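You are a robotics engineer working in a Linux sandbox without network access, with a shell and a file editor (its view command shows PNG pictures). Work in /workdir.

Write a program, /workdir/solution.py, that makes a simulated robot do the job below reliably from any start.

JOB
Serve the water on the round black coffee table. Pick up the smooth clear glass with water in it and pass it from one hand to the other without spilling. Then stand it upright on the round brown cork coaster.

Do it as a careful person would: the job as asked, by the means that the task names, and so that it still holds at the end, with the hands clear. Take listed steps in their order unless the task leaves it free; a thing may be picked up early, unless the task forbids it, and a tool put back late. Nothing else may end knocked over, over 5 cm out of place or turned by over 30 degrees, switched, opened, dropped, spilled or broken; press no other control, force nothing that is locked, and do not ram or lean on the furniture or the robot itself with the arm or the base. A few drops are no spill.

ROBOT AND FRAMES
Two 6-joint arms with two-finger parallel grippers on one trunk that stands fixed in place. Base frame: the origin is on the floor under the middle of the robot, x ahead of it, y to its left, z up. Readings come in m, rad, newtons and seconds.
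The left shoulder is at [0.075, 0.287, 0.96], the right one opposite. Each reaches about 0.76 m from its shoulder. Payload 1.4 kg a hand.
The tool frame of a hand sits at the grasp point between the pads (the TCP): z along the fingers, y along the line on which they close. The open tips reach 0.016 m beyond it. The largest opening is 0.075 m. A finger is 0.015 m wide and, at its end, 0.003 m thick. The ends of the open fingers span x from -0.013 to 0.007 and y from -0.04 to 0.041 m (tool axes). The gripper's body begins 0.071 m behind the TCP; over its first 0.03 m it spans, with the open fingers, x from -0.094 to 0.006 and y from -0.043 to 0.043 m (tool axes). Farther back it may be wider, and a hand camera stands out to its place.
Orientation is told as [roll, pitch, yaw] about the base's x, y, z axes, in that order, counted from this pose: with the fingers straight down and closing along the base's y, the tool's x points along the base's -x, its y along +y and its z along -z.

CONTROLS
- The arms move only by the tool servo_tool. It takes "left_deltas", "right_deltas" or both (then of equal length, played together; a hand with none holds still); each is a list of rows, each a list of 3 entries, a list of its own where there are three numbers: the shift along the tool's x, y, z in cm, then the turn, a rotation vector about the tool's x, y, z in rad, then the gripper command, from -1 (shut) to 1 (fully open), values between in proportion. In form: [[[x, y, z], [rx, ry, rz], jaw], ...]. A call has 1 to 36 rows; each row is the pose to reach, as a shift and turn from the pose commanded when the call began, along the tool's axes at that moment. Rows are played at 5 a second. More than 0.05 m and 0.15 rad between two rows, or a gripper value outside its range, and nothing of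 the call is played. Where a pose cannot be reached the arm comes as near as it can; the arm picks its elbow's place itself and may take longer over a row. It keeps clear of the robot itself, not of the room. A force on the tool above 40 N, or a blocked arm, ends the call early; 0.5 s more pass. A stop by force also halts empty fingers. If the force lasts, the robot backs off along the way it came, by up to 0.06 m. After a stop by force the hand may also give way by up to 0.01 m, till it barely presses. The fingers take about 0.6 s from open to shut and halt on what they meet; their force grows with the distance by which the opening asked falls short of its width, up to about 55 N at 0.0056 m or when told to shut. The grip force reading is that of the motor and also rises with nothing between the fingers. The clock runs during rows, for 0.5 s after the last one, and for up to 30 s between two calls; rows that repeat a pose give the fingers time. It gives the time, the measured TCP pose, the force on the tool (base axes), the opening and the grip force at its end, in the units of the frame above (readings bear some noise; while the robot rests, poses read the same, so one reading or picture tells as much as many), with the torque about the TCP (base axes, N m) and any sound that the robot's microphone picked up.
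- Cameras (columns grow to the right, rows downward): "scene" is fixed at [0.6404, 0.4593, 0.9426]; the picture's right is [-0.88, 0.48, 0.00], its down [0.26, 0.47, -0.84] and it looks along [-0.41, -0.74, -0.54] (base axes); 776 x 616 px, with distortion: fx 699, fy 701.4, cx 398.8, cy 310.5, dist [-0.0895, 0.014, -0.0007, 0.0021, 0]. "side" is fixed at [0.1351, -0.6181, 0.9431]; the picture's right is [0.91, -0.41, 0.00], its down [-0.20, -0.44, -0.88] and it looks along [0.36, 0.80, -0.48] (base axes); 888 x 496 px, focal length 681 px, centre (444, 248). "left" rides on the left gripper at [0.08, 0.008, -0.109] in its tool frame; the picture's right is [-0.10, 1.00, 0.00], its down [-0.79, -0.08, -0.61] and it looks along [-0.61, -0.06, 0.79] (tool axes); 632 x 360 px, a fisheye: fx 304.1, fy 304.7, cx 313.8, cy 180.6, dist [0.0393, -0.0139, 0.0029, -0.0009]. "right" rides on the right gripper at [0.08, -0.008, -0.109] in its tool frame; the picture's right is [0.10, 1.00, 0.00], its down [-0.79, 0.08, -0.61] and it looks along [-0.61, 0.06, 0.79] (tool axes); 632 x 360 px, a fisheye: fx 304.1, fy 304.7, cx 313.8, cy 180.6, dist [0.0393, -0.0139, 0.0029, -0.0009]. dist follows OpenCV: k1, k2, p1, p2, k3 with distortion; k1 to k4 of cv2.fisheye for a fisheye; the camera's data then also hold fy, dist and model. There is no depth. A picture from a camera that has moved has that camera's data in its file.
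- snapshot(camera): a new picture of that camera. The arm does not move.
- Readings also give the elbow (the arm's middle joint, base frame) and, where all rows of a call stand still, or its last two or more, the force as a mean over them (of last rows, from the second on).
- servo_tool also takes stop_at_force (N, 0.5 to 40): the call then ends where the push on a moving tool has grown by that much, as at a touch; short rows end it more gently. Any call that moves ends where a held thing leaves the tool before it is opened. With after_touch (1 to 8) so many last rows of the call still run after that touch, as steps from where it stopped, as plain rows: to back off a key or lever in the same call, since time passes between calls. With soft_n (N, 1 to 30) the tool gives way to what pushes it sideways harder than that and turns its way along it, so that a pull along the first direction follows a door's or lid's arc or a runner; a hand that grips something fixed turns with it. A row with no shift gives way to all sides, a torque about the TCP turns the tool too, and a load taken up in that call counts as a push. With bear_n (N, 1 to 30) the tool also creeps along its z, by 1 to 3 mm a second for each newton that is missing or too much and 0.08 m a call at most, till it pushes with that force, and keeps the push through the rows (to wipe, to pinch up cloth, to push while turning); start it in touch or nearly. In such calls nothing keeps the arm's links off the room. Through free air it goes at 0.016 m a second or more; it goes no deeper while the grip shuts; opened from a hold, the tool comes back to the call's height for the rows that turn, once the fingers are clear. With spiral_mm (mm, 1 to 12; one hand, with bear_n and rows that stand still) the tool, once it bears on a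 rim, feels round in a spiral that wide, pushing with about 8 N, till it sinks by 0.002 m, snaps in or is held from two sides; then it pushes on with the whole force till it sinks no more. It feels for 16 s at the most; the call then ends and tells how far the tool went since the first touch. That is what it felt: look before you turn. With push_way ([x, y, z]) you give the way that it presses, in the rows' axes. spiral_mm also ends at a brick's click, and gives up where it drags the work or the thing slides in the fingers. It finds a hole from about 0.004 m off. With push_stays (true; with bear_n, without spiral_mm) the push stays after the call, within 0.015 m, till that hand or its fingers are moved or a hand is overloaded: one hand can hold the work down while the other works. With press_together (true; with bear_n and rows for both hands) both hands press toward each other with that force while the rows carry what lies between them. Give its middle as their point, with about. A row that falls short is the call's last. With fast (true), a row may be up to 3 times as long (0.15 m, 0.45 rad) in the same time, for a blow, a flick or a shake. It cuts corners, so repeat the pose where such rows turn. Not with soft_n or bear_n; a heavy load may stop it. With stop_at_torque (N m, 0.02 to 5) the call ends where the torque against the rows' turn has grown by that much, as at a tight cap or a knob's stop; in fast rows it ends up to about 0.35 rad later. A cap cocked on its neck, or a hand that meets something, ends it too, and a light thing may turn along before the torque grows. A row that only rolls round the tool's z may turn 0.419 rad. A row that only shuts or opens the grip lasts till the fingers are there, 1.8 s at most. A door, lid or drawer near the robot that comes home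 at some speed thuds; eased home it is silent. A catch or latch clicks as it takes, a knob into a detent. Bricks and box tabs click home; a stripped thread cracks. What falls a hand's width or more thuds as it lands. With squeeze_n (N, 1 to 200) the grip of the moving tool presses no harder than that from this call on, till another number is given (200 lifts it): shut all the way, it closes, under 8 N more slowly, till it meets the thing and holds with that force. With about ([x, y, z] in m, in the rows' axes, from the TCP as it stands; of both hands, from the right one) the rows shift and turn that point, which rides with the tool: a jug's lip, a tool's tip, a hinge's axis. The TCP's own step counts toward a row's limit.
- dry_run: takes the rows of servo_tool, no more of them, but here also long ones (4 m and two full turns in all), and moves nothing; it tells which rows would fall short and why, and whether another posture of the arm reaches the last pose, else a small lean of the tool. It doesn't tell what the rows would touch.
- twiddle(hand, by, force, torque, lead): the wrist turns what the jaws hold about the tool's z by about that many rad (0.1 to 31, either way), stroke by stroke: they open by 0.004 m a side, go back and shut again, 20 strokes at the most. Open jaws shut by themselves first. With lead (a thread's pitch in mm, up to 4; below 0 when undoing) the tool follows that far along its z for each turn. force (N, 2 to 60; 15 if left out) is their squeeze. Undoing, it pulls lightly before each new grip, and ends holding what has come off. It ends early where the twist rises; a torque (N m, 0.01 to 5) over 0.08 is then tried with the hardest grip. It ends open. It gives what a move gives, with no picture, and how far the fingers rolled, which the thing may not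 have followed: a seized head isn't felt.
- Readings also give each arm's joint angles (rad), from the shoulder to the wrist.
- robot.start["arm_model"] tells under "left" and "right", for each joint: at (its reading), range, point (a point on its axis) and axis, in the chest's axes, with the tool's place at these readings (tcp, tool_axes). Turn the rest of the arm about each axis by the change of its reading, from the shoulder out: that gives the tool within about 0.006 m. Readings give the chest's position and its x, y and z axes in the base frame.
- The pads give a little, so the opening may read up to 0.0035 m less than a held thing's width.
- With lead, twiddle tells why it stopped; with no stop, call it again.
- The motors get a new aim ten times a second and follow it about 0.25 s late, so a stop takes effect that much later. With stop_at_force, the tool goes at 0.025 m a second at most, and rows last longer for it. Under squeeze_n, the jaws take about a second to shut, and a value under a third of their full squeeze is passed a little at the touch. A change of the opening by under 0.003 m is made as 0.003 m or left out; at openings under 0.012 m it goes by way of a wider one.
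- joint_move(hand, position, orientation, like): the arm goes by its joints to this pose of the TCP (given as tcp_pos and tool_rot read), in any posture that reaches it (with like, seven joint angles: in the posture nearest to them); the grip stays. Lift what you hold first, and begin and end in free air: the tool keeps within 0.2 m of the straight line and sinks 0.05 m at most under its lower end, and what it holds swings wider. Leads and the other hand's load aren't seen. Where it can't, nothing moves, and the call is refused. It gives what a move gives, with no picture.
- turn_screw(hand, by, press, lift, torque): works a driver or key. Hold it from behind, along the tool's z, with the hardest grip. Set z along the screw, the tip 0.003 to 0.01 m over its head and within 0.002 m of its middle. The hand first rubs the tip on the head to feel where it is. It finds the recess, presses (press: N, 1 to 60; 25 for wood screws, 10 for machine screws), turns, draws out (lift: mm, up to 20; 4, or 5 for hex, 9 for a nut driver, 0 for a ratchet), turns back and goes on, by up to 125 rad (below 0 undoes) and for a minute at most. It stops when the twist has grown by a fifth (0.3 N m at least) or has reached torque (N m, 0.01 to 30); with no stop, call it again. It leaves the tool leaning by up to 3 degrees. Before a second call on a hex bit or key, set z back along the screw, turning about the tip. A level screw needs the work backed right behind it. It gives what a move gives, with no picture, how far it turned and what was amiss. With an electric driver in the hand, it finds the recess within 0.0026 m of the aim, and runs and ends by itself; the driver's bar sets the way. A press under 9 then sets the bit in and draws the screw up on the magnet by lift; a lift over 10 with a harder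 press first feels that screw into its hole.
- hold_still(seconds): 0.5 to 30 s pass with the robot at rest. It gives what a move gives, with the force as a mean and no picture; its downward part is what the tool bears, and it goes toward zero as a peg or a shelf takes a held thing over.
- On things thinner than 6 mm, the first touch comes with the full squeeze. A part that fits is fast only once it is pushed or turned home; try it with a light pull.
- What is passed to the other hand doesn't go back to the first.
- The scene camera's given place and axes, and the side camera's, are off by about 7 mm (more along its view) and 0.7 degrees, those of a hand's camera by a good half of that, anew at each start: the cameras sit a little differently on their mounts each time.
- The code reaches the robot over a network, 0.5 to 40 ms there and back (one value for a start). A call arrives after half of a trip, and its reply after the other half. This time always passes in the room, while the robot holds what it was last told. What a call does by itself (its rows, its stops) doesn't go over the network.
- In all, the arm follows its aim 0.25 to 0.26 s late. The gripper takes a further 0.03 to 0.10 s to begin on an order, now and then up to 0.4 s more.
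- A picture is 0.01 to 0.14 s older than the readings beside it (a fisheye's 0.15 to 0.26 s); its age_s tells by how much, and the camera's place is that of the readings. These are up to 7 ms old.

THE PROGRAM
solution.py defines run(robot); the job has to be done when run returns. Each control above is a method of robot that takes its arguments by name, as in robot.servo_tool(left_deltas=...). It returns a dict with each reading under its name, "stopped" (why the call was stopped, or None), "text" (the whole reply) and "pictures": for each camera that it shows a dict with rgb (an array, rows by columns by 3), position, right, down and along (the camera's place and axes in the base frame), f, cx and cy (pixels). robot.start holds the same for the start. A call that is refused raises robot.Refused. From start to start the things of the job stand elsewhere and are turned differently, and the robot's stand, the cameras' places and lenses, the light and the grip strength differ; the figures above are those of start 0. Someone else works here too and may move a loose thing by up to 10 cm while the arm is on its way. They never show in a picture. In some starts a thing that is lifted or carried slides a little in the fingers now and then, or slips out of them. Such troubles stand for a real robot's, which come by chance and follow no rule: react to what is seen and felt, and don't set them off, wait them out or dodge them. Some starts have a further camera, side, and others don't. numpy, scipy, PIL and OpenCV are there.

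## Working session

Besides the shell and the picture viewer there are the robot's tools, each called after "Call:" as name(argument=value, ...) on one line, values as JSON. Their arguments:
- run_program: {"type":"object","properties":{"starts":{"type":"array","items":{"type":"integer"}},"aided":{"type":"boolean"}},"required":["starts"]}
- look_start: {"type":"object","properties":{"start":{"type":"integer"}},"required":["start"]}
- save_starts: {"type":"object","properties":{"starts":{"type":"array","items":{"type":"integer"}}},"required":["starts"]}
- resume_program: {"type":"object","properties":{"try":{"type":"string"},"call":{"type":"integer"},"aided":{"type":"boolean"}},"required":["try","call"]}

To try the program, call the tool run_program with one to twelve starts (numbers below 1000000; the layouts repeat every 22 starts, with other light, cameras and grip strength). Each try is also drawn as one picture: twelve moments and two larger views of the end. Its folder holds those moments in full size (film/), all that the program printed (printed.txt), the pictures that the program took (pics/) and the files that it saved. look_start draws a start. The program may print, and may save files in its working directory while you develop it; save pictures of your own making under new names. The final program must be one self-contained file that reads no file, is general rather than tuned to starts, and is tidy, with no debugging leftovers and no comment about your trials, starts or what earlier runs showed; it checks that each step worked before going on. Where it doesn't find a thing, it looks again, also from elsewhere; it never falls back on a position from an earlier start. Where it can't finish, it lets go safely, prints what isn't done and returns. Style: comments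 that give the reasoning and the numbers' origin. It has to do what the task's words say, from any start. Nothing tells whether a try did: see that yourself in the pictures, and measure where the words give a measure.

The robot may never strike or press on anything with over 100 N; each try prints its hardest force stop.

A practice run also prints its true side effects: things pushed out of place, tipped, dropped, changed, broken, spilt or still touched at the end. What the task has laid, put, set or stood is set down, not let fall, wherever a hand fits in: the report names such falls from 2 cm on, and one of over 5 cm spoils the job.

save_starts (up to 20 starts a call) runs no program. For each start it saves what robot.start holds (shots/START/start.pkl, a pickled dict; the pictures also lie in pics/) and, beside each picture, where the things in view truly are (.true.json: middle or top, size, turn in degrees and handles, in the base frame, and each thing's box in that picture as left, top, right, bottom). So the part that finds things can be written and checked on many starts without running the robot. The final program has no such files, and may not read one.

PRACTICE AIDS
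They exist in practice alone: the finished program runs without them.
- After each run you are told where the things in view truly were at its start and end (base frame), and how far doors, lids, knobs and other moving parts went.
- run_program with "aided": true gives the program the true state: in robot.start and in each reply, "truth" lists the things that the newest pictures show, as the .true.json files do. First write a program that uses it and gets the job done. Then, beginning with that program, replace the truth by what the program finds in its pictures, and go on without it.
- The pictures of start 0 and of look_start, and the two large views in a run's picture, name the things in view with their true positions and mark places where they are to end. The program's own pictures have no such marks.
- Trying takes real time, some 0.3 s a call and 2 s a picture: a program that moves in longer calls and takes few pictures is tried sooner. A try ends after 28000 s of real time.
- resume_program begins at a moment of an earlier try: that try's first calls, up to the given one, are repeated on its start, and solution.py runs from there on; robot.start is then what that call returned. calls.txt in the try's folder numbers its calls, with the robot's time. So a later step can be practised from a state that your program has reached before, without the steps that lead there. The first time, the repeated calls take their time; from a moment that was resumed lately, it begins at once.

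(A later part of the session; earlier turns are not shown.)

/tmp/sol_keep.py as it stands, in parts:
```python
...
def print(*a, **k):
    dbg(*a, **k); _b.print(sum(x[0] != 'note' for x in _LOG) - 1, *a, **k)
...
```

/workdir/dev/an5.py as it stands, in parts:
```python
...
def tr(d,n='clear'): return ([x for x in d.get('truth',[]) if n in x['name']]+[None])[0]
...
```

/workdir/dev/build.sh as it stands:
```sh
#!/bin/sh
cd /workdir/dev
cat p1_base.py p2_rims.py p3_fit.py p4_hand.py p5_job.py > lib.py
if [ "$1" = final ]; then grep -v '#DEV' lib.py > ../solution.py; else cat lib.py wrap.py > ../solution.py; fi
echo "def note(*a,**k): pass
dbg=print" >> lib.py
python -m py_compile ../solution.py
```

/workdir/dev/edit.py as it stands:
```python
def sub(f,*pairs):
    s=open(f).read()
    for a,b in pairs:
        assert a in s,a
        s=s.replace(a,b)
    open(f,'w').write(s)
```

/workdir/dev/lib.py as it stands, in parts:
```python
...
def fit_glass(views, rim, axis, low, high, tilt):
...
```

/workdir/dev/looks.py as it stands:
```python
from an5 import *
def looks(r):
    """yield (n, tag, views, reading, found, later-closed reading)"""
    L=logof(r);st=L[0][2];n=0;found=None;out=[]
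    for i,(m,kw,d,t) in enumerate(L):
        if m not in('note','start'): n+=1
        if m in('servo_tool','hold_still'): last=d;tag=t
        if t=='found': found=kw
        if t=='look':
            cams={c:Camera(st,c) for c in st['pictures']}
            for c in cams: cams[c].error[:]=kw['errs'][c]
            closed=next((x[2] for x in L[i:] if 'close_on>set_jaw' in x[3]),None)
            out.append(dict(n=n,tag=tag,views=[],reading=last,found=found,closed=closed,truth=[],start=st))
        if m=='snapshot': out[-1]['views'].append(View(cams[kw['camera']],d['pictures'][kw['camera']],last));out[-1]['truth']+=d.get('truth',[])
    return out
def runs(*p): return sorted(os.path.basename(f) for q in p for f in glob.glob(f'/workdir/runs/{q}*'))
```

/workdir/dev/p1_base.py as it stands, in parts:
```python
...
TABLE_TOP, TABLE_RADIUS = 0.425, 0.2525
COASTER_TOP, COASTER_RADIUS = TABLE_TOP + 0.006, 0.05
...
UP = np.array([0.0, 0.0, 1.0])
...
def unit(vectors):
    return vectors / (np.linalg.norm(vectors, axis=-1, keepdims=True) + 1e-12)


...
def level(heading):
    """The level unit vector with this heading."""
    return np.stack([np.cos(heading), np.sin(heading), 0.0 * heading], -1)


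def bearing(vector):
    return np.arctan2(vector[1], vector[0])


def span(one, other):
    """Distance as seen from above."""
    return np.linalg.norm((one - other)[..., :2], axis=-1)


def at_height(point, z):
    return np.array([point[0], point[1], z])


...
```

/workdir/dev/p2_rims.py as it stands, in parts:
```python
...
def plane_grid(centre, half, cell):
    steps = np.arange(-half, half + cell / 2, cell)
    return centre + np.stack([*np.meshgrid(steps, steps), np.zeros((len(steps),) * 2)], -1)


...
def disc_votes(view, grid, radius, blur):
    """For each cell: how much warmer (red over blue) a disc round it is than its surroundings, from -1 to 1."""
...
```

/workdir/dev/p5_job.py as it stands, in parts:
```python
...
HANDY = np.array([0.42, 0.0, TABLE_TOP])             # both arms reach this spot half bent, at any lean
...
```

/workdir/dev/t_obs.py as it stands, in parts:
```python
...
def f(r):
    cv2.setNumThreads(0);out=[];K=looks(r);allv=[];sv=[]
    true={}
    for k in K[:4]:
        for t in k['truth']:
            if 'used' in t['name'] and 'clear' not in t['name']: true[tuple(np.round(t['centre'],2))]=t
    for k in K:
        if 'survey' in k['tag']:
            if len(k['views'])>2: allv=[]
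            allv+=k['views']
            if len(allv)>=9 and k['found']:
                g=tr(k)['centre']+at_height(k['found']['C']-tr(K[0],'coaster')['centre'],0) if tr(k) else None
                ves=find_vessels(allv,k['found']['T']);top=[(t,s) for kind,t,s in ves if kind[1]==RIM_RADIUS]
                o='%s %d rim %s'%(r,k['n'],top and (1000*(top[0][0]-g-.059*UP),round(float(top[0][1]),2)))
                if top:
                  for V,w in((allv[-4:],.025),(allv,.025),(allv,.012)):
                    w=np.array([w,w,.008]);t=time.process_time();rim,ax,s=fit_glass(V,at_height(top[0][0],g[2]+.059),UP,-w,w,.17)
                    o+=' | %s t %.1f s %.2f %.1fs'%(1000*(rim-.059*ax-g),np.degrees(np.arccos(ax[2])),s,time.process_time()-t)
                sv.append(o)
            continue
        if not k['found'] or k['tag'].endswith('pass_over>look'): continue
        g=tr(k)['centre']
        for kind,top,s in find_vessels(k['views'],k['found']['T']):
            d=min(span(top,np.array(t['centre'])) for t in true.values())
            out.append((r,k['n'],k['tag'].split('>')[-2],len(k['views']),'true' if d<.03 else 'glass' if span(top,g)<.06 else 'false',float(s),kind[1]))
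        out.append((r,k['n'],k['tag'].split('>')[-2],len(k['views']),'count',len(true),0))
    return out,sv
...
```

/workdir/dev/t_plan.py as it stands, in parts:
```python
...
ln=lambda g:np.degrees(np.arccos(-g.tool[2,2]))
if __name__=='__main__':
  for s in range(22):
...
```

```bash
PROFILE = np.array([(0.0, 0.0362), (0.012, GLASS_RADIUS), (0.03, GLASS_RADIUS), (0.068, 0.0345), (0.1, 0.0315),
                    (0.116, FOOT_RADIUS)])


def outline_fields(view):
    """Directions across edges and across thin lines, as doubled angles. Glass is faint, so contrast counts little."""
    image = blurred(np.log(view.rgb + 20), 1.0)
    down, right = np.gradient(image, axis=(0, 1))
    edges = np.dstack([(right ** 2 - down ** 2).sum(-1), (2 * right * down).sum(-1)])
    edges /= np.linalg.norm(edges, axis=-1, keepdims=True) + 0.001
    # The rim is lighter than a dark background and darker than a light one: take its distance from the median.
    lines = np.abs(image - np.log(cv2.medianBlur(view.data["rgb"], 13) + np.float32(20))).sum(-1)
    return edges, ridge_field(blurred(lines, 1.3), 0.006)


def agreement(view, field, lines):
    """How well each line in space runs along the field's edges, from -1 to 1."""
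    pixels = view.project(lines)
    x, y = np.moveaxis(unit(np.diff(pixels, axis=1)), -1, 0)
    middles = (pixels[:, 1:] + pixels[:, :-1]) / 2
    found = sample(field, middles)
    return ((found[..., 0] * (y * y - x * x) - found[..., 1] * 2 * x * y) * view.inside(middles)).mean(1)


def glass_lines(eye, rims, axes):
    """For many poses of the glass: its rim, its two side outlines and the front of its foot, as seen from `eye`."""
    rims, axes = rims[:, None], axes[:, None]
    height = np.sum((eye - rims) * axes, -1, keepdims=True)
    toward = eye - rims - height * axes
    distance = np.linalg.norm(toward, axis=-1, keepdims=True)
    toward = toward / distance
    across = np.cross(axes, toward)

    def at(depth, radius, angle):
        return rims - depth * axes + radius * (np.cos(angle) * toward + np.sin(angle) * across)

    depths = np.linspace(0.002, 0.112, 15)[:, None]
    radii = np.interp(depths, *PROFILE.T)
    taper = -np.gradient(radii, depths[:, 0], axis=0)
    grazing = np.arccos(np.clip((radii + taper * (height + depths)) / distance, -1, 1))
    return (at(0.0, RIM_RADIUS, np.linspace(-np.pi, np.pi, 41)[:, None]), at(depths, radii, grazing),
            at(depths, radii, -grazing), at(*PROFILE[-1], np.linspace(-1.1, 1.1, 9)[:, None]))


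def fit_glass(views, rim, axis, low, high, tilt):
    """The middle of the rim, the axis and the score (1 at best) of the pose that fits the pictures best.

    It is sought from rim + low to rim + high and within `tilt` of the axis, by differential evolution on ever
    sharper pictures, since reflections and things behind the glass make many false peaks.
    """
    def poses(guesses):
        return guesses[..., :3], unit(np.insert(guesses[..., 3:], 2, 1.0, axis=-1))

    def score(guesses, fields):
        total = 0.0
        for view, (edges, ridges) in zip(views, fields):
            ring, one_wall, other_wall, foot = glass_lines(view.position, *poses(guesses))
            total += (0.5 * agreement(view, ridges, ring) + 0.2 * agreement(view, edges, one_wall)  # by their lengths
                      + 0.2 * agreement(view, edges, other_wall) + 0.1 * agreement(view, edges, foot))
        return total / len(views)

    rng = np.random.default_rng(0)
    low, high = np.r_[rim + low, axis[:2] - tilt], np.r_[rim + high, axis[:2] + tilt]
    sharp = [outline_fields(view) for view in views]
    guesses = rng.uniform(low, high, (3000, 5))
    for blur, count in ((3.5, 200), (2.0, 100), (0.8, 50)):
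        fields = [[blurred(field, blur) for field in pair] for pair in sharp]
        scores = score(guesses, fields)
        best = np.argsort(-scores)[:count]
        guesses, scores = guesses[best], scores[best]
        for _ in range(15):
            one, other = guesses[rng.integers(count, size=(2, count))]
            leaders = guesses[np.argsort(-scores)[rng.integers(count // 5, size=count)]]
            bred = np.clip(guesses + rng.uniform(0.2, 0.9, (count, 1)) * (leaders - guesses + one - other), low, high)
            bred_scores = score(bred, fields)
            guesses[bred_scores > scores] = bred[bred_scores > scores]
            scores = np.maximum(bred_scores, scores)
    return *poses(guesses[scores.argmax()]), scores.max()
E
cat > p4_hand.py <<'E'


# -------------------------------------------------------------------------------------------------------- grips

@dataclass(frozen=True, eq=False)
class Stance:
    """How a hand stands to the upright glass: x along the hand's heading, z up, from the middle of the foot."""
    offset: np.ndarray   # of the TCP
    tool: np.ndarray     # the tool's axes
    way_out: tuple = ()  # two shifts: just clear of the glass, and higher than all rims
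    jaw: float = 1.0     # the gripper's command on the way in and out
    widths: tuple = ()   # between these openings the shut fingers have the glass

    def pose(self, foot, heading, shift=0.0):
        spin = turn(np.multiply.outer(heading, UP))
        return foot + spin @ (self.offset + shift), spin @ self.tool


# Round the glass where its wall is upright, above the centre of its weight. At a lean of 70 degrees the camera
# under the hand clears the table by 2 cm, and the gripper's body leaves the far half of the rim free.
SIDE_GRIP = Stance(np.array([-0.005, 0.0, 0.078]), tool_axes(0.0, np.radians(70)),
                   way_out=((-0.045, 0.0, 0.0), (-0.08, 0.0, 0.12)), widths=(0.062, 0.0745))


def rim_pinch(side, lean):
    """One finger inside the wall and one outside, on the hand's own side of the glass; `lean` is in degrees.

    With the TCP 22 mm under the rim the pads lie wholly on the wall and the tip stays above the water. The small
    shift along x keeps the slanted pads centred on the wall's curve. The jaws come 34 mm open and shut to about 7.
    """
    offset = np.array([0.0003 * (lean - 32), 0.032 * MIRROR[side], GLASS_HEIGHT - 0.022])
    return Stance(offset, tool_axes(0.0, np.radians(lean)),
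                  way_out=((0.0, 0.0, 0.06), (-0.02, 0.0, 0.1)), jaw=-0.1, widths=(0.0012, 0.016))


# From these the free hand's camera has the whole glass in view, with the hand well above every rim.
LOOKOUTS = [Stance(np.array([-distance, 0.0, 0.27]), tool_axes(0.0, np.radians(lean)))
            for distance, lean in ((0.22, 30), (0.16, 20), (0.28, 40))]


# --------------------------------------------------------------------------------------------- moving the arms

# Measured traits of the soft joints, from the shoulder to the wrist: how far (rad) each trails its command through
# friction, and how far it gives under the full glass for each metre of lever.
FRICTION = np.array([2.8, 10.0, 4.0, 3.5, 5.0, 4.5]) / 1000
SAG = np.repeat([0.038, 0.3], 3)
WEIGHT_HEIGHT = 0.042  # the centre of the full glass's weight, over its foot

# Balls that enclose an open hand (x, y, z in the tool's axes and radius, in mm): finger, body, wrist and camera.
HAND_BALLS = np.array([(-3, 40, 8, 12), (-15, 45, -25, 22), (-15, 38, -60, 24), (-70, 38, -60, 24),
                       (-44, 0, -100, 50), (-44, 0, -170, 55), (40, 0, -122, 12), (86, 8, -117, 18)]) / 1000
HAND_BALLS = np.r_[HAND_BALLS, HAND_BALLS * [1, -1, 1, 1]]


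class Setback(Exception):
    """A step did not work out."""


def clearance(centres, radii, obstacles):
    """The least gap between each set of balls and the obstacles."""
    return np.min([np.maximum(span(centres, top) - radius - 0.002, centres[..., 2] - top[2]) - radii
                   for top, radius, _ in obstacles], (0, 2))  # a wall reaches 2 mm beyond the middle of its rim


class Hand:
    """One arm. `joints` is what it reads, `aim` what it should read, and `command` what it is told to that end."""

    def __init__(self, camera, start):
        self.side, self.linkage = camera.name, camera.linkage
        self.shoulder = self.linkage.points[0]
        self.pinches = [rim_pinch(self.side, lean) for lean in (25, 33, 42)]  # the steepest holds best
        self.joints = self.aim = self.command = read_joints(start, self.side)
        self.lead = self.trim = np.zeros(6)  # added to the aim against friction, and against what error remains
        self.jaw, self.load = 1.0, 0.0       # load: the share of the glass's weight that the hand bears
        self.grip = self.hold = None         # its stance to the glass: as meant, and as last seen

    def pose(self):
        return self.linkage.forward(self.joints)[:2]

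    def aimed_pose(self):
        return self.linkage.forward(self.aim)[:2]

    def glass(self):
        """Foot and axis of the held glass, and the hand's heading."""
        tcp, tool = self.pose()
        frame = tool @ self.hold.tool.T
        return tcp - frame @ self.hold.offset, frame[:, 2], bearing(frame[:, 0])

    def saw_glass(self, rim, axis):
        """Take in where the held glass is; return how far its rim is from where it was meant to be (stance axes)."""
        tcp, tool = self.pose()
        ahead = unit(np.cross(tool[:, 1], axis))
        frame = np.array([ahead, np.cross(axis, ahead), axis])
        self.hold = replace(self.hold, offset=frame @ (tcp - rim) + GLASS_HEIGHT * UP, tool=frame @ tool)
        return self.grip.tool @ tool.T @ (rim - tcp) + self.grip.offset - GLASS_HEIGHT * UP

    def carrying(self):
        """The stance to the held glass's foot in which the hand keeps the lean it gripped with."""
        return replace(self.grip, offset=self.grip.tool @ self.hold.tool.T @ self.hold.offset)

    def sag(self):
        """How much more the joints have to be told in order to bear the glass."""
        if not self.hold:
            return 0.0
        _, tool, jacobian = self.linkage.forward(self.aim)
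        weight_at = tool @ self.hold.tool.T @ (WEIGHT_HEIGHT * UP - self.hold.offset)
        return SAG * (np.r_[UP, np.cross(weight_at, UP)] @ jacobian)

    def rows(self, path, load):
        """Rows for servo_tool that take the aim along a path of joint readings while the load changes evenly."""
        commands = []
        for joints, share in zip(path, np.linspace(self.load, load, len(path) + 1)[1:]):
            self.lean_into(joints - self.aim)
            self.aim = joints
            commands.append(np.clip(joints + self.lead + self.trim + share * self.sag(), *self.linkage.ends))
        origin, axes = self.linkage.chain(self.command)[:2]
        tcps, tools = self.linkage.chain(np.array(commands))[:2]
        self.command, self.load = commands[-1], load
        return [[shift.tolist(), spin.tolist(), self.jaw]
                for shift, spin in zip(100 * (tcps - origin) @ axes, rotvec(axes.T @ tools))]

    def lean_into(self, motion):
        """Friction turns round as soon as a joint does; the gain of 10 only softens that jump."""
        self.lead = np.clip(self.lead + 10 * motion, -FRICTION, FRICTION)

    def correct(self):
        """Make up for the joints' miss, unless it is under 1 mm at arm's length; never by enough to press hard."""
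        miss = self.aim - self.joints
        miss *= np.abs(miss) > 0.0015
        self.trim = np.clip(self.trim + miss, -0.04, 0.04)
        self.lean_into(miss)

    def start_afresh(self, was_stopped):
        """Go on from where a call broke off. After a stop, the robot has made the measured pose its command."""
        self.aim, self.lead, self.trim = self.joints, np.zeros(6), np.zeros(6)
        self.command = self.joints + (0.0 if was_stopped else self.load * self.sag())

    def ease(self, tcps, tools, obstacles):
        """A mark for each pose: below 0 it cannot be taken, and 1 leaves room to spare.

        That is 0.12 rad to the joints' ends, 3 cm to the obstacles, and 4 cm from the wrist to the zone round the
        shoulder beam (9 cm out from its front, x = 0.1, z = 0.81 to 0.93) in which the robot holds its arms back.
        """
        joints, room = self.linkage.inverse(tcps, tools, self.linkage.home)
        x, _, z = self.linkage.chain(joints)[3][3].T
        off_beam = np.hypot(np.maximum(x - 0.1, 0), np.maximum(np.abs(z - 0.87) - 0.06, 0)) - 0.09
        gap = clearance(tcps[:, None] + HAND_BALLS[:, :3] @ tools.mT, HAND_BALLS[:, 3], obstacles)
        return np.minimum(np.min([room / 0.12, gap / 0.03, off_beam / 0.04], 0), 1.0)


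class Body:
    """All calls to the robot, in true poses."""

    def __init__(self, robot):
        self.robot, self.reading = robot, robot.start
        self.cameras = {name: Camera(robot.start, name) for name in robot.start["pictures"]}
        self.hands = [Hand(self.cameras[side], robot.start) for side in SIDES]

    def other(self, hand):
        return next(other for other in self.hands if other is not hand)

    def read(self, reading):
        self.reading = reading
        for hand in self.hands:
            hand.joints = read_joints(reading, hand.side)
        note('state', **{h.side: dict(cmd=h.command, aim=h.aim, err=self.cameras[h.side].error.copy(), load=h.load, trim=h.trim, hold=h.hold and (h.hold.offset, h.hold.tool)) for h in self.hands})  #DEV

    def holds(self, hand):
        low, high = hand.hold.widths
        return low < self.reading[f"{hand.side}_gripper_width"] < high

    def play(self, paths, loads=None):
        """Play each hand's path of joint readings, and check that the arms came along."""
        rows = {f"{hand.side}_deltas": hand.rows(path, loads[hand] if loads else hand.load)
                for hand, path in paths.items()}
        try:
            self.read(self.robot.servo_tool(**rows))
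        except self.robot.Refused as refusal:
            stopped, trouble = None, f"a move was refused ({refusal})"
        else:
            # Sag and friction together stay under 0.06 rad; twice that means that something held the arm back.
            short = ("out of reach" in self.reading["text"]
                     or any(np.abs(hand.aim - hand.joints).max() > 0.12 for hand in paths))
            stopped = self.reading["stopped"]
            trouble = stopped or (short and "an arm did not get where it was sent")
        if trouble:
            for hand in paths:
                hand.start_afresh(stopped)
            raise Setback(trouble)

    def move(self, goals, speed):
        """Take each hand in a straight line to its (TCP, tool axes), easing in and out so that no water slops."""
        lines = {}
        for hand, (tcp, tool) in goals.items():
            here, here_tool = hand.aimed_pose()
            lines[hand] = here, here_tool, tcp - here, rotvec(tool @ here_tool.T)
        # A turn counts by the way of the wrist, 0.2 m off. There are 5 rows a second, 36 to a call, and the easing
        # curve's top speed is 1.5 times its mean. The last row repeats the goal.
        length = max(max(np.linalg.norm(shift), 0.2 * np.linalg.norm(spin)) for _, _, shift, spin in lines.values())
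        count = min(35, 2 + int(1.5 * 5 * length / speed))
        share = np.minimum(1, np.arange(1, count + 2) / count)[:, None]
        share = share * share * (3 - 2 * share)
        self.play({hand: hand.linkage.inverse(here + share * shift, turn(share * spin) @ tool, hand.aim)[0]
                   for hand, (here, tool, shift, spin) in lines.items()})

    def stay(self, hands, rows, loads=None):
        self.play({hand: [hand.aim] * rows for hand in hands}, loads)

    def settle(self, hand):
        for _ in range(2):
            hand.correct()
            self.stay([hand], 2)

    def set_jaw(self, hand, jaw):
        hand.jaw = jaw
        self.stay([hand], 4)  # the fingers take 0.6 s, and may begin 0.5 s late

    def shift_weight(self, loads):
        """Let the hands take up or give off the glass's weight within a second, so that no arm drops or jumps."""
        self.stay(loads, 5, loads)

    def look(self, names=None):
        self.read(self.robot.hold_still(seconds=0.5))  # a picture is up to 0.26 s older than the readings
        note('look', errs={c: self.cameras[c].error.copy() for c in self.cameras})  #DEV
        return [View(self.cameras[name], self.robot.snapshot(camera=name)["pictures"][name], self.reading)
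                for name in names or self.cameras]
E
cat > p5_job.py <<'E'


# ------------------------------------------------------------------------------------------------------ the job

TRAVEL, CARRY, CREEP = 0.13, 0.06, 0.025  # top speeds (m/s): in free air, with the water, and close to a touch
GAP = 0.04         # under the carried glass: clear of table and coaster, and low enough to land upright from
HIGH_GAP = 0.15    # over every rim, where no way leads between the vessels
MAX_SLIDE = 0.012  # half the depth of the pinch, and about the room between the two hands at the pass
ON_COASTER = COASTER_RADIUS - FOOT_RADIUS - 0.006  # the whole foot is on the cork, with 6 mm for the measurement
OFF_COASTER = COASTER_RADIUS + FOOT_RADIUS
COASTER_VOTES = 0.15  # about a third of what the coaster gets in plain view
SURE = 0.25           # for votes and scores in the few pictures of one look: half of a plain view's
FEASIBLE = -0.1       # the least mark to go ahead with; the balls overstate the hand by about that much (3 mm)
ROUNDS = 12           # of looking and acting; without a setback the job takes two

HANDY = np.array([0.42, 0.0, TABLE_TOP])            # both arms reach this spot half bent, at any lean
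TRUNK = Vessel(np.array([0.0, 0.0, 0.9]), 0.1, 1.0)  # the robot's column, as an obstacle

# Poses from which a hand's camera has most of the table in view, and that differ in every joint, as calibrating
# needs: degrees round the table toward the hand's own side, distance from its middle, height, degrees of lean.
SURVEY = [(35, 0.24, 0.77, 0), (80, 0.2, 0.73, 15), (60, 0.2, 0.7, 35), (30, 0.24, 0.67, 30)]


class Job:
    def __init__(self, robot):
        self.body = Body(robot)
        self.table = find_table([View(self.body.cameras[name], data, robot.start)
                                 for name, data in robot.start["pictures"].items()])
        self.coaster = None
        self.foot = self.axis = None  # of the glass, when it last stood
        self.refuge = None            # the last bare spot that the carried glass was over
        self.obstacles = [TRUNK]
        self.giver = self.receiver = None
        self.calibrated = self.passed = self.placed = False
        self.viewpoints = itertools.cycle([(0, 0.0), (15, 0.02), (8, -0.015)])  # each survey looks from elsewhere

    # Looking

    def survey(self):
        """Look the table over with both hands, and find the coaster, the glass and all that stands in the way."""
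        body, views = self.body, []
        if not self.calibrated:
            for camera in body.cameras.values():
                camera.error[:] = 0.0
        # Within these bounds the wrists keep off the shoulder beam and all poses are in reach.
        middle = np.clip(self.table, [0.56, -0.04, 0.0], [0.6, 0.04, 0.0])
        swing, rise = next(self.viewpoints)
        for angle, distance, height, lean in SURVEY:
            goals = {}
            for hand in body.hands:
                heading = bearing(middle) - MIRROR[hand.side] * np.radians(angle + swing)
                tcp = middle - distance * level(heading) + (height + rise) * UP
                goals[hand], hand.jaw = (tcp, tool_axes(heading, np.radians(lean))), 1.0
            body.move(goals, TRAVEL)
            views += body.look(SIDES if views else None)
        if not self.calibrated:
            # Before calibrating, edges may lie 40 px off (6 degrees); the large table draws them in first.
            self.table = find_table(views)
            discs = [(self.table, TABLE_RADIUS, False)]
            calibrate(views, discs, (40, 20))
            discs.append((find_coaster(views, self.table, blur=0.009)[0], COASTER_RADIUS, True))
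            calibrate(views, discs, (16, 8, 4, 3))
        self.calibrated = False  # a calibration is kept only if all pictures then agree on the things
        self.find_things(views)
        self.calibrated = True
        note('found', g=self.foot.copy(), C=self.coaster.copy(), T=self.table.copy(), obstacles=[tuple(o) for o in self.obstacles])  #DEV

    def find_things(self, views):
        self.coaster, votes = find_coaster(views, self.table)
        dbg('coaster', self.coaster.round(3), votes.round(2))  #DEV
        if votes < COASTER_VOTES:
            raise Setback("the coaster was not found")
        vessels = find_vessels(views, self.table)
        dbg([(r, t.round(3).tolist(), round(float(s), 2)) for t, r, s in vessels])  #DEV
        glass = next((vessel for vessel in vessels if vessel.radius == RIM_RADIUS), None)
        if not glass:
            raise Setback("the clear glass was not found standing on the table")
        # What was seen before and is not seen now may only be hidden, so it stays an obstacle.
        self.obstacles = [vessel for vessel in distinct(vessels + self.obstacles) if vessel is not glass]
        self.foot = self.ground(glass.top)
        self.locate(views)

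    def ground(self, point):
        return at_height(point, COASTER_TOP if span(point, self.coaster) < COASTER_RADIUS else TABLE_TOP)

    def bare(self, spot):
        """Whether the glass could stand here on the table itself, with a centimetre to spare."""
        return (span(spot, self.coaster) > OFF_COASTER and span(spot, self.table) < TABLE_RADIUS - FOOT_RADIUS - 0.01
                and all(span(spot, top) > radius + GLASS_RADIUS + 0.01 for top, radius, _ in self.obstacles))

    def locate(self, views):
        """Measure the standing glass anew. With one side on the coaster's edge it may lean by up to 10 degrees."""
        window = np.array([0.025, 0.025, 0.008])
        rim, self.axis, score = fit_glass(views, self.foot + GLASS_HEIGHT * UP, UP, -window, window, np.radians(10))
        dbg('standing', (1000 * (rim - GLASS_HEIGHT * UP - self.foot)).round(1), np.degrees(self.axis[:2]).round(1), round(score, 2))  #DEV
        if score < SURE or span(rim, self.foot) > window[0] / 2:
            raise Setback("the glass is no longer where it was seen")
        self.foot = self.ground(rim)

    def line_up(self, view):
        """Let the gripping hand's own camera say where the glass is across the fingers: no arm error enters that."""
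        window = np.array([0.008, 0.008, 0.005])
        rim, axis, _ = fit_glass([view], self.foot + GLASS_HEIGHT * UP, self.axis, -window, window, np.radians(3))
        between_pads = rim - (GLASS_HEIGHT - SIDE_GRIP.offset[2]) * axis
        across = level(bearing(view.tool[:, 1]))
        dbg('sideways', (1000 * (between_pads - self.foot) @ across).round(1))  #DEV
        self.foot = self.foot + (between_pads - self.foot) @ across * across

    def check_surroundings(self, views, glass):
        """Follow the coaster while it can be seen, and stop if a vessel stands where none did."""
        coaster, votes = find_coaster(views, self.table)
        dbg('   coaster', (1000 * (coaster - self.coaster)).round(), votes.round(2))  #DEV
        if votes > COASTER_VOTES:
            self.coaster = coaster
        for vessel in find_vessels(views, self.table):
            known = span(vessel.top, glass) < 0.06 or any(span(vessel.top, top) < 0.02 for top, _, _ in self.obstacles)
            if vessel.votes > SURE and not known:
                self.obstacles.insert(0, vessel)
                raise Setback("something on the table has been moved")

    def watch(self, hand):
        """Check that the hand still has the glass, and measure how it sits in the fingers."""
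        views = self.body.look()
        if not self.body.holds(hand):
            raise Setback(f"the glass slipped out of the {hand.side} hand")
        foot, axis, _ = hand.glass()
        # The glass can slide down by as much as it stands over the fingers, but little in any other way.
        rim, axis, score = fit_glass(views, foot + GLASS_HEIGHT * axis, axis,
                                     [-0.014, -0.014, -0.05], [0.014, 0.014, 0.01], np.radians(11))
        ahead, _, up = hand.saw_glass(rim, axis)
        dbg('watch', hand.side, (1000 * np.array([ahead, _, up])).round(1), np.degrees(rotvec(hand.hold.tool @ hand.grip.tool.T)).round(1), round(score, 2), 'gap %.0f' % (1000 * (hand.glass()[0][2] - TABLE_TOP)))  #DEV
        if self.bare(rim):
            self.refuge = self.ground(rim)
        if max(-up, -ahead) > MAX_SLIDE:
            raise Setback(f"the glass has slid in the {hand.side} hand")
        self.check_surroundings(views, rim)

    # Planning

    def rate(self, hand, stances, foot, headings):
        """For each heading, the best of the stances and its mark, the ways in and out included."""
        marks = np.array([np.min([hand.ease(*stance.pose(foot, headings, shift), self.obstacles)
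                                  for shift in (0.0, *stance.way_out)], 0) for stance in stances])
        marks = np.minimum(marks, marks / (1 + 3 * np.arange(len(stances))[:, None]))  # later ones are stopgaps
        # A straight wrist is best. A hand that points outward has its forearm in the other arm's way.
        inward = -MIRROR[hand.side] * wrapped(headings - bearing(foot - hand.shoulder))
        return [stances[i] for i in marks.argmax(0)], marks.max(0) - np.where(inward > 0, 0.1, 3.0) * inward ** 2

    def choose(self, hand, stances, foot, headings=HEADINGS):
        """The best stance and heading for a glass at `foot`, and their mark."""
        best, marks = self.rate(hand, stances, foot, headings)
        index = marks.argmax()
        return best[index], headings[index], marks[index]

    def watcher_goal(self, busy, foot, heading):
        """Where the free hand looks on from: on its own side, and far enough round for a second line of sight."""
        hand, foot = self.body.other(busy), at_height(foot, TABLE_TOP)
        headings = heading - MIRROR[hand.side] * np.radians(np.arange(80, 181, 5))
        stance, heading, _ = self.choose(hand, LOOKOUTS, foot, headings)
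        return {hand: stance.pose(foot, heading)}

    def plan_pass(self):
        """The spot of the pass, the giver's heading there, and the receiver's pinch.

        The pinch is the weaker hold, so the pass is made over the coaster, or beside it if the arms need that.
        """
        pinch = self.choose(self.receiver, self.receiver.pinches, self.coaster + GAP / 2 * UP)[0]
        beside = [self.coaster + (OFF_COASTER + 0.01) * unit(place - self.coaster) for place in (HANDY, self.table)]
        square = MIRROR[self.giver.side] * np.pi / 2
        options = []
        for spot, worth in zip([self.coaster, *beside, HANDY], (1.0, 0.4, 0.4, 0.1)):
            marks = np.minimum(self.rate(self.giver, [SIDE_GRIP], spot + GAP * UP, HEADINGS)[1],
                               self.rate(self.receiver, [pinch], spot + GAP / 2 * UP, HEADINGS + square)[1])
            options.append((min(marks.max(), worth * marks.max()), spot, HEADINGS[marks.argmax()]))
        mark, spot, heading = max(options, key=lambda option: option[0])
        dbg('pass', [round(float(o[0]), 2) for o in options], spot.round(3), np.degrees(heading).round(), np.degrees(np.arccos(-pinch.tool[2, 2])).round())  #DEV
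        if mark < FEASIBLE:
            raise Setback("there is no room for both hands")
        return spot, heading, pinch

    def route(self, hand, spot, heading):
        """Stops (foot, heading) on the way to the spot: straight if there is room, else in a bow, else over the top."""
        foot, _, first_heading = hand.glass()
        length = span(foot, spot)
        # A stop every 8 cm, and two at the coaster's edge, on which a glass that has slid down would catch.
        remaining = np.array([0.41, 0.33, 0.25, 0.17, 0.09, 0.045])
        shares = np.r_[1 - remaining[remaining < length - 0.025] / length, 1.0]
        headings = first_heading + shares * wrapped(heading - first_heading)
        aside = unit(np.cross(UP, spot - foot))
        options = []
        for gap, bow in itertools.product((GAP, HIGH_GAP), (0.0, 0.04, -0.04, 0.1, -0.1)):
            feet = foot + shares[:, None] * (spot - foot) + (4 * bow * shares * (1 - shares))[:, None] * aside
            feet[:, 2] = TABLE_TOP + gap
            # Full marks for 2 cm between the glass and other vessels, and 4 cm from its middle to the table's edge.
            mark = min(hand.ease(*hand.carrying().pose(feet, headings), self.obstacles).min(),
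                       clearance(feet[None] + GLASS_RADIUS * UP, GLASS_RADIUS, self.obstacles)[0] / 0.02,
                       (TABLE_RADIUS - span(feet, self.table).max()) / 0.04)
            options.append((mark - 3 * abs(bow) - 0.8 * (gap > GAP), feet))
        return list(zip(max(options, key=lambda option: option[0])[1], headings))

    # Doing

    def pick_up(self, hand, stances):
        body = self.body
        grip, heading, mark = self.choose(hand, stances, self.foot)
        dbg('pick', hand.side, np.degrees(heading).round(), round(mark, 2), np.degrees(np.arccos(-grip.tool[2, 2])).round())  #DEV
        if mark < FEASIBLE:
            raise Setback(f"the {hand.side} hand cannot get at the glass")
        near, above = grip.way_out
        hand.jaw = grip.jaw
        body.move({hand: grip.pose(self.foot, heading, above), **self.watcher_goal(hand, self.foot, heading)}, TRAVEL)
        views = body.look()
        self.locate(views)
        self.check_surroundings(views, self.foot)
        body.move({hand: grip.pose(self.foot, heading, near)}, CARRY)
        body.settle(hand)
        views = body.look()
        self.locate(views)
        if grip is SIDE_GRIP:
            self.line_up(next(view for view in views if view.camera.name == hand.side))
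        body.move({hand: grip.pose(self.foot, heading, np.multiply(near, 0.8))}, CREEP)
        body.settle(hand)
        self.refuge, self.placed = self.foot, False
        self.close_on(hand, grip, self.foot, heading)
        body.shift_weight({hand: 1.0})
        body.move({hand: grip.pose(at_height(self.foot, TABLE_TOP + GAP), heading)}, CARRY)
        body.settle(hand)
        self.watch(hand)

    def close_on(self, hand, grip, foot, heading):
        hand.grip = hand.hold = grip
        self.body.move({hand: grip.pose(foot, heading)}, CREEP)
        self.body.set_jaw(hand, -1.0)
        if not self.body.holds(hand):
            raise Setback(f"the {hand.side} hand did not get hold of the glass")

    def carry(self, hand, spot, last_heading):
        for foot, heading in self.route(hand, spot, last_heading):
            self.body.move({hand: hand.carrying().pose(foot, heading), **self.watcher_goal(hand, foot, heading)}, CARRY)
            self.watch(hand)

    def pass_over(self):
        body, giver, receiver = self.body, self.giver, self.receiver

        def under_rim():
            """The foot of an upright glass with the same rim: the pinch has to meet the rim, however it leans."""
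            foot, axis, _ = giver.glass()
            return foot + GLASS_HEIGHT * (axis - UP)

        spot, heading, pinch = self.plan_pass()
        self.carry(giver, spot, heading)
        body.settle(giver)
        heading += MIRROR[giver.side] * np.pi / 2  # square to the giver, the pinch lands on the far wall
        near, above = pinch.way_out
        receiver.jaw = pinch.jaw
        body.move({receiver: pinch.pose(under_rim(), heading, above)}, TRAVEL)
        body.move({receiver: pinch.pose(under_rim(), heading, near)}, CARRY)
        body.settle(receiver)
        self.watch(giver)
        body.move({receiver: pinch.pose(under_rim(), heading, near)}, CREEP)
        self.close_on(receiver, pinch, under_rim(), heading)
        self.watch(giver)  # the giver lets go only of a glass that is still in the air and deep in the pinch
        body.shift_weight({giver: 0.0, receiver: 1.0})
        self.release(giver)
        self.passed = body.holds(receiver)
        body.move(self.watcher_goal(receiver, spot, heading), TRAVEL)
        self.watch(receiver)

    def serve(self):
        hand = self.receiver
        for _ in range(3):  # the coaster may be moved meanwhile
            foot, _, heading = hand.glass()
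            if span(foot, self.coaster) > COASTER_RADIUS:
                heading = self.choose(hand, [hand.hold], self.coaster)[1]
            self.carry(hand, self.coaster, heading)
            if span(hand.glass()[0], self.coaster) < COASTER_RADIUS / 2:
                self.set_down(hand, self.coaster)
                return
        raise Setback("the glass could not be brought over the coaster")

    def set_down(self, hand, spot):
        """Right the glass, stand it on the spot and let go."""
        body = self.body
        foot, _, heading = hand.glass()
        margin = 0.012  # three times the error in the foot's measured height
        if np.linalg.norm(foot - spot) > margin:
            height = max(foot[2], COASTER_TOP + margin)
            for stop in (at_height(foot, height), at_height(spot, height), spot + margin * UP):
                body.move({hand: hand.hold.pose(stop, heading)}, CREEP)
            body.settle(hand)
        body.move({hand: hand.hold.pose(spot, heading)}, CREEP)
        # Without its lift against the weight the arm would sink by 15 mm, so the glass is sure to stand after this.
        body.shift_weight({hand: 0.0})
        dbg('sunk', (1000 * (hand.pose()[0] - hand.aimed_pose()[0])).round(1))  #DEV
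        self.placed = self.passed
        self.release(hand)

    def release(self, hand):
        """Open the fingers and leave by the way they came. Fingers that have lost the glass go straight up instead."""
        spin = turn(hand.glass()[2] * UP)
        near, above = hand.grip.way_out
        if hand.jaw == -1.0 and not self.body.holds(hand):
            near = 0.05 * UP
        else:
            self.body.set_jaw(hand, hand.grip.jaw)
        hand.load = 0.0
        tcp, tool = hand.aimed_pose()
        self.body.move({hand: (tcp + spin @ near, tool)}, CREEP)
        hand.grip = hand.hold = None
        self.body.move({hand: (tcp + spin @ above, tool)}, TRAVEL)

    def let_go(self):
        """From any state: put the glass down safely, and bring both hands up clear of the things on the table."""
        for hand in sorted(self.body.hands, key=lambda hand: hand.load):
            tcp, tool = hand.aimed_pose()
            if hand.load and self.body.holds(hand):
                onto_coaster = self.passed and span(hand.glass()[0], self.coaster) < OFF_COASTER
                self.set_down(hand, self.coaster if onto_coaster else self.refuge)
            elif hand.hold:
                self.release(hand)
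            elif tcp[2] < TABLE_TOP + 0.19:  # from 0.19 m on, even the camera of a leaning hand is above the rims
                self.body.move({hand: (at_height(tcp, TABLE_TOP + 0.2), tool)}, CARRY)

    def fetch(self, hand):
        """Bring the glass by its rim to a spot where the hand can get round it."""
        spots = [spot for spot in plane_grid(HANDY, 0.1, 0.05).reshape(-1, 3) if self.bare(spot)]
        if not spots:
            raise Setback("there is no room to grip the glass from the side")
        spot = max(spots, key=lambda spot: self.choose(hand, [SIDE_GRIP], spot)[2] - 2 * span(spot, self.foot))
        dbg('fetch', spot)  #DEV
        self.pick_up(hand, hand.pinches)
        self.carry(hand, spot, self.choose(hand, [hand.hold], spot)[1])
        self.set_down(hand, spot)

    def go_on(self):
        """Do what is left of the job, from a glass that stands and has just been found."""
        if not self.giver:  # the glass goes from the hand on its side to the hand on the coaster's side
            self.giver, self.receiver = sorted(
                self.body.hands, key=lambda hand: span(hand.shoulder, self.foot) - span(hand.shoulder, self.coaster))
        if self.passed:  # it must not go back to the first hand
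            self.pick_up(self.receiver, self.receiver.pinches)
            self.serve()
        elif self.choose(self.giver, [SIDE_GRIP], self.foot)[2] < FEASIBLE:
            self.fetch(self.giver)
        else:
            self.pick_up(self.giver, [SIDE_GRIP])
            self.pass_over()
            self.serve()

    def served(self):
        """Whether the glass was set down after the pass, and is seen upright with its whole foot on the coaster."""
        return self.placed and span(self.foot, self.coaster) < ON_COASTER and self.axis[2] > np.cos(np.radians(5))


def run(robot):
    job = Job(robot)
    for _ in range(ROUNDS):
        try:
            job.let_go()
            job.survey()
            if job.served():
                print("Done: the glass was passed from hand to hand and stands on the coaster.")
                return
            job.go_on()
        except Setback as setback:
            print(f"Setback: {setback}.")
    try:
        job.let_go()
    except Setback as setback:
        print(f"Not done: the hands are not clear, since {setback}.")
    if not job.passed:
        print("Not done: the glass was not passed from one hand to the other.")
    print("Not done: the glass has not been seen standing upright on the coaster after a pass.")
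E
python - <<'E'
from edit import sub
sub('p5_job.py',("HANDY = np.array([0.42, 0.0, TABLE_TOP])            #","HEADINGS = np.radians(np.arange(-140, 141, 5))\nHANDY = np.array([0.42, 0.0, TABLE_TOP])             #"))
sub('t_plan.py',("[(at_height(t['centre'],t['foot_top_z'][1]),t['size'][0]/2)","[Vessel(at_height(t['centre'],t['foot_top_z'][1]),t['size'][0]/2-.001,1)"),("SIDE_GRIPS","[SIDE_GRIP]"),("m2,spot,h2,p=j.plan_pass()","spot,h2,p=j.plan_pass();m2=0"))
sub('build.sh',('def note(*a,**k): pass"','def note(*a,**k): pass\ndbg=print"'))
E
./build.sh; python t_plan.py; grep -v '#DEV' lib.py | awk 'length>120' 
```

```text
pass [0.71, 0.05, -1.43, 0.04] [ 0.468 -0.021  0.431] 65.0 25.0
 0 [ 0.47 -0.22] 	pick ln 70 h  50 m 0.95 | pass [ 0.47 -0.02] off 0.00 h  65 ln 25 m 0.00  | 30  -55  1.00 | 30  -40  1.00 | 30   55  0.99 0.05 0.43 0.05
pass [0.87, 0.37, -3.02, 0.04] [0.561 0.058 0.431] 60.0 25.0
 1 [ 0.46 -0.02] 	pick ln 70 h  70 m 0.96 | pass [0.56 0.06] off 0.00 h  60 ln 25 m 0.00  | 30  -45  1.00 | 30  -30  1.00 | 30   50  0.99 0.04 0.47 0.05
pass [0.12, 0.27, 0.25, 0.04] [ 0.45  -0.018  0.421] 70.0 25.0
 2 [ 0.39 -0.11] 	pick ln 70 h  75 m 0.94 | pass [ 0.45 -0.02] off 0.09 h  70 ln 25 m 0.00  | 30  -60  1.00 | 30  -45  1.00 | 30   60  0.98 0.04 0.49 0.07
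pass [0.85, 0.11, 0.31, 0.04] [0.438 0.057 0.431] 70.0 25.0
 3 [ 0.48 -0.13] 	pick ln 70 h  60 m 0.96 | pass [0.44 0.06] off 0.00 h  70 ln 25 m 0.00  | 30  -45  1.00 | 30  -50  0.99 | 30   60  0.99 0.05 0.61 0.06
pass [0.29, 0.34, 0.27, 0.04] [0.446 0.055 0.411] 70.0 25.0
 4 [ 0.52 -0.09] 	pick ln 70 h  60 m 0.96 | pass [0.45 0.06] off 0.09 h  70 ln 25 m 0.00  | 30  -40  1.00 | 30  -50  0.99 | 30   60  0.99 0.05 0.59 0.08
pass [0.0, 0.2, -0.22, 0.04] [0.424 0.011 0.424] 75.0 25.0
 5 [ 0.53 -0.16] 	pick ln 70 h  50 m 0.13 | pass [0.42 0.01] off 0.09 h  75 ln 25 m 0.00  | 30  -45  1.00 | 30  -55  0.99 | 30   65  0.98 0.06 0.81 0.12
pass [0.9, 0.15, -2.27, 0.04] [ 0.488 -0.007  0.431] 65.0 25.0
 6 [ 0.46 -0.2 ] 	pick ln 70 h  55 m 0.95 | pass [ 0.49 -0.01] off 0.00 h  65 ln 25 m 0.00  | 30  -55  1.00 | 30  -35  1.00 | 30   55  0.99 0.08 0.65 0.06
pass [0.99, 0.16, -0.8, 0.04] [0.492 0.038 0.431] 60.0 25.0
 7 [ 0.56 -0.15] 	pick ln 70 h  45 m 0.98 | pass [0.49 0.04] off 0.00 h  60 ln 25 m 0.00  | 30  -45  1.00 | 30  -35  1.00 | 30   50  1.00 0.08 0.88 0.12
pass [0.87, 0.2, -1.06, 0.04] [0.504 0.052 0.431] 60.0 25.0
 8 [ 0.44 -0.12] 	pick ln 70 h  65 m 0.95 | pass [0.5  0.05] off 0.00 h  60 ln 25 m 0.00  | 30  -50  1.00 | 30  -30  1.00 | 30   50  1.00 0.05 0.40 0.07
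pass [0.99, 0.28, -2.21, 0.04] [0.526 0.026 0.431] 55.0 25.0
 9 [ 0.47 -0.09] 	pick ln 70 h  65 m 0.96 | pass [0.53 0.03] off 0.00 h  55 ln 25 m 0.00  | 30  -45  1.00 | 30  -30  1.00 | 30   45  1.00 0.09 0.93 0.06
pass [0.86, 0.2, 0.11, 0.04] [0.47  0.085 0.431] 65.0 25.0
10 [ 0.38 -0.01] 	pick ln 70 h  80 m 0.96 | pass [0.47 0.08] off 0.00 h  65 ln 25 m 0.00  | 30  -65  0.99 | 30  -40  1.00 | 30   55  1.00 0.04 0.43 0.06
pass [0.88, 0.15, 0.31, 0.04] [0.434 0.073 0.431] 70.0 25.0
11 [ 0.5  -0.03] 	pick ln 70 h  65 m 0.97 | pass [0.43 0.07] off 0.00 h  70 ln 25 m 0.00  | 30  -40  1.00 | 30  -50  0.99 | 30   60  0.99 0.04 0.47 0.04
pass [0.81, 0.1, 0.4, 0.04] [0.463 0.039 0.431] 65.0 25.0
12 [ 0.57 -0.06] 	pick ln 70 h  45 m 0.57 | pass [0.46 0.04] off 0.00 h  65 ln 25 m 0.00  | 30  -35  1.00 | 30  -45  1.00 | 30   55  0.99 0.04 0.40 0.06
pass [1.0, 0.37, 0.3, 0.04] [0.367 0.244 0.431] 70.0 25.0
13 [0.4  0.12] 	pick ln 70 h  80 m 0.87 | pass [0.37 0.24] off 0.00 h  70 ln 25 m 0.00  | 30  -60  0.97 | 30  -60  0.92 | 30   65  1.00 0.04 0.39 0.06
pass [0.65, 0.15, 0.31, 0.04] [0.42  0.051 0.431] 75.0 25.0
14 [ 0.58 -0.  ] 	pick ln 70 h  30 m 0.11 | pass [0.42 0.05] off 0.00 h  75 ln 25 m 0.00  | 30  -50  0.99 | 30  -55  0.99 | 30   65  0.99 0.03 0.39 0.06
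pass [0.58, 0.18, 0.29, 0.04] [0.419 0.035 0.431] 75.0 25.0
15 [ 0.49 -0.23] 	pick ln 70 h  50 m 0.95 | pass [0.42 0.04] off 0.00 h  75 ln 25 m 0.00  | 30  -50  1.00 | 30  -55  0.99 | 30   65  0.99 0.04 0.38 0.06
pass [0.99, 0.29, -0.65, 0.04] [0.503 0.069 0.431] 55.0 25.0
16 [ 0.62 -0.09] 	pick ln 70 h  20 m 0.14 | pass [0.5  0.07] off 0.00 h  55 ln 25 m 0.00  | 30  -60  0.98 | 30  -30  1.00 | 30   45  1.00 0.03 0.40 0.07
pass [0.87, 0.18, -1.16, 0.04] [0.503 0.034 0.431] 60.0 25.0
17 [ 0.38 -0.04] 	pick ln 70 h  80 m 0.95 | pass [0.5  0.03] off 0.00 h  60 ln 25 m 0.00  | 30  -65  0.99 | 30  -35  1.00 | 30   50  0.99 0.05 0.40 0.05
pass [0.22, 0.12, 0.18, 0.02] [ 0.392 -0.023  0.431] 75.0 25.0
18 [ 0.3  -0.09] 	pick ln 70 h  90 m 0.75 | pass [ 0.39 -0.02] off 0.00 h  75 ln 25 m 0.00  | 20  -70  0.19 | 30  -60  0.99 | 30   65  0.98 0.04 0.43 0.05
pass [-0.82, 0.4, -3.19, 0.04] [0.503 0.078 0.428] 55.0 25.0
19 [ 0.54 -0.03] 	pick ln 70 h  55 m 0.66 | pass [0.5  0.08] off 0.09 h  55 ln 25 m 0.00  | 30  -35  1.00 | 30  -30  1.00 | 30   45  1.00 0.05 0.55 0.06
pass [0.99, 0.38, -1.16, 0.04] [0.553 0.078 0.431] 50.0 25.0
20 [ 0.52 -0.06] 	pick ln 70 h  55 m 0.52 | pass [0.55 0.08] off 0.00 h  50 ln 25 m 0.00  | 30  -40  1.00 | 30  -30  1.00 | 30   40  1.00 0.03 0.44 0.07
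pass [0.82, 0.07, 0.3, 0.04] [0.449 0.036 0.431] 70.0 25.0
21 [ 0.49 -0.17] 	pick ln 70 h  55 m 0.96 | pass [0.45 0.04] off 0.00 h  70 ln 25 m 0.00  | 30  -50  1.00 | 30  -50  0.99 | 30   60  0.99 0.06 0.54 0.08
```

```bash
cd /workdir/dev; python - <<'E'
from edit import sub
sub('p5_job.py',("""        beside = [self.coaster + (OFF_COASTER + 0.01) * unit(place - self.coaster) for place in (HANDY, self.table)]
""","""        beside = [self.coaster + (OFF_COASTER + 0.01) * level(bearing(place - self.coaster))
                  for place in (HANDY, self.table)]
"""),("HANDY = np.array([0.42,","HANDY = np.array([0.45,"))
E
./build.sh; python t_plan.py | grep ^pass
cat > t_both.py <<'E'
from looks import *
from multiprocessing import Pool
def f(r):
    cv2.setNumThreads(0);K=looks(r);o=r;lo=[];hi=[]
    for k in K:
        if 'survey' in k['tag'] or not k['found']: continue
        F=k['found'];grid=plane_grid(at_height(F['T'],COASTER_TOP),TABLE_RADIUS+.02,.003)
        v=np.mean([disc_votes(x,grid,COASTER_RADIUS,.004) for x in k['views']],0)*(span(grid,F['T'])<TABLE_RADIUS-.02)
        near=span(grid,F['C'])<.012;lo.append(v[near].max());hi.append(v[~near].max())
        if k['tag'].endswith('pass_over>look'):
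            c=tr(k)['centre']+at_height(F['C']-tr(K[0],'coaster')['centre'],0)
            rim,ax,s=fit_glass(k['views'],c+.059*UP,UP,[-.014,-.014,-.05],[.014,.014,.01],.19)
            o+=' %s tilt %.1f true %d score %.2f'%(1000*(rim-.059*ax-c),np.degrees(np.arccos(ax[2])),tr(k)['tilt'],s)
    return o+' coaster min %.2f false max %.2f  worst diff %.2f'%(min(lo),max(hi),min(np.subtract(lo,hi)))
if __name__=='__main__':
    with Pool(2) as p: print('\n'.join(p.map(f,runs('012','013','014'))))
E
python t_both.py
```

```text
pass [0.71, 0.24, -1.29, 0.05] [ 0.468 -0.021  0.431] 65.0 25.0
pass [0.87, 0.37, -2.87, 0.07] [0.561 0.058 0.431] 60.0 25.0
pass [0.12, 0.25, 0.25, 0.07] [ 0.458 -0.003  0.431] 65.0 25.0
pass [0.85, 0.26, 0.35, 0.07] [0.438 0.057 0.431] 70.0 25.0
pass [0.29, 0.32, 0.31, 0.07] [0.487 0.021 0.431] 65.0 25.0
pass [0.0, 0.28, 0.1, 0.07] [ 0.449 -0.002  0.431] 70.0 25.0
pass [0.9, 0.16, -1.81, 0.07] [ 0.488 -0.007  0.431] 65.0 25.0
pass [0.99, 0.18, -0.76, 0.07] [0.492 0.038 0.431] 60.0 25.0
pass [0.87, 0.27, -0.96, 0.07] [0.504 0.052 0.431] 60.0 25.0
pass [0.99, 0.28, -2.15, 0.07] [0.526 0.026 0.431] 55.0 25.0
pass [0.86, 0.29, 0.16, 0.07] [0.47  0.085 0.431] 65.0 25.0
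pass [0.88, 0.27, 0.35, 0.07] [0.434 0.073 0.431] 70.0 25.0
pass [0.81, 0.21, 0.4, 0.07] [0.463 0.039 0.431] 65.0 25.0
pass [1.0, 0.38, 0.35, -0.1] [0.367 0.244 0.431] 70.0 25.0
pass [0.65, 0.33, 0.35, 0.07] [0.42  0.051 0.431] 75.0 25.0
pass [0.58, 0.32, 0.33, 0.07] [0.419 0.035 0.431] 75.0 25.0
pass [0.99, 0.28, -0.61, 0.07] [0.503 0.069 0.431] 55.0 25.0
pass [0.87, 0.19, -1.03, 0.07] [0.503 0.034 0.431] 60.0 25.0
pass [0.22, 0.31, 0.23, 0.04] [0.475 0.01  0.431] 65.0 25.0
pass [-0.82, 0.4, -3.02, 0.07] [0.51  0.071 0.431] 55.0 25.0
pass [0.99, 0.38, -1.12, 0.07] [0.553 0.078 0.431] 50.0 25.0
pass [0.82, 0.22, 0.35, 0.07] [0.449 0.036 0.431] 70.0 25.0
012_start0 [  -2    1    4] tilt 7.7 true 6 score 0.28 coaster min 0.21 false max 0.31  worst diff 0.06
012_start109 [   4   -0   10] tilt 8.4 true 5 score 0.17 coaster min 0.19 false max 0.24  worst diff 0.08
012_start6 [  -2   -0    2] tilt 4.8 true 5 score 0.30 coaster min 0.29 false max 0.29  worst diff 0.12
013_start102 [   1   -4    0] tilt 4.5 true 4 score 0.27 coaster min 0.19 false max 0.34  worst diff 0.03
013_start104 [  -1   -3    2] tilt 5.3 true 5 score 0.31 coaster min 0.29 false max 0.23  worst diff 0.14
013_start105 coaster min 0.35 false max 0.25  worst diff 0.14
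013_start107 [  -0   -2    2] tilt 5.2 true 5 score 0.34 coaster min 0.27 false max 0.27  worst diff 0.12
013_start108 [  -1   -2    1] tilt 5.5 true 6 score 0.29 coaster min 0.26 false max 0.27  worst diff 0.09
013_start110 [  -3    0    4] tilt 4.9 true 6 score 0.27 coaster min 0.25 false max 0.26  worst diff 0.09
013_start13 [   0   -0    0] tilt 5.0 true 5 score 0.33 coaster min 0.20 false max 0.23  worst diff 0.03
013_start14 [   1   -2    1] tilt 5.5 true 5 score 0.24 coaster min 0.26 false max 0.24  worst diff 0.14
013_start18 [  -1    1    3] tilt 5.8 true 5 score 0.29 coaster min 0.18 false max 0.24  worst diff 0.07
013_start3 [  -2    1    1] tilt 5.7 true 5 score 0.27 coaster min 0.16 false max 0.23  worst diff 0.06
014_start105 [  -1   -2    2] tilt 4.4 true 4 score 0.31 coaster min 0.30 false max 0.26  worst diff 0.10
014_start107 [   1   -0    2] tilt 5.3 true 5 score 0.33 coaster min 0.30 false max 0.29  worst diff 0.12
014_start200 [  -1    0    0] tilt 5.2 true 5 score 0.29 coaster min 0.30 false max 0.26  worst diff 0.13
014_start201 [  -0    2    1] tilt 5.3 true 5 score 0.38 coaster min 0.29 false max 0.30  worst diff 0.14
014_start202 [  -4    3    2] tilt 6.7 true 7 score 0.26 coaster min 0.17 false max 0.25  worst diff 0.07
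014_start203 coaster min 0.21 false max 0.28  worst diff 0.06
014_start204 [  -1   -1    0] tilt 3.6 true 5 score 0.33 coaster min 0.26 false max 0.26  worst diff 0.13
014_start205 [  -0   -0   -0] tilt 5.3 true 5 score 0.36 coaster min 0.24 false max 0.26  worst diff 0.11
014_start206 [   4    1    4] tilt 4.3 true 5 score 0.35 coaster min 0.25 false max 0.25  worst diff 0.07
014_start207 [   5   -5   10] tilt 9.1 true 5 score 0.19 coaster min 0.26 false max 0.30  worst diff 0.09
014_start208 [  -1    5    5] tilt 5.3 true 5 score 0.31 coaster min 0.27 false max 0.32  worst diff 0.08
014_start209 [  -1    2    3] tilt 5.5 true 5 score 0.35 coaster min 0.29 false max 0.31  worst diff 0.12
```

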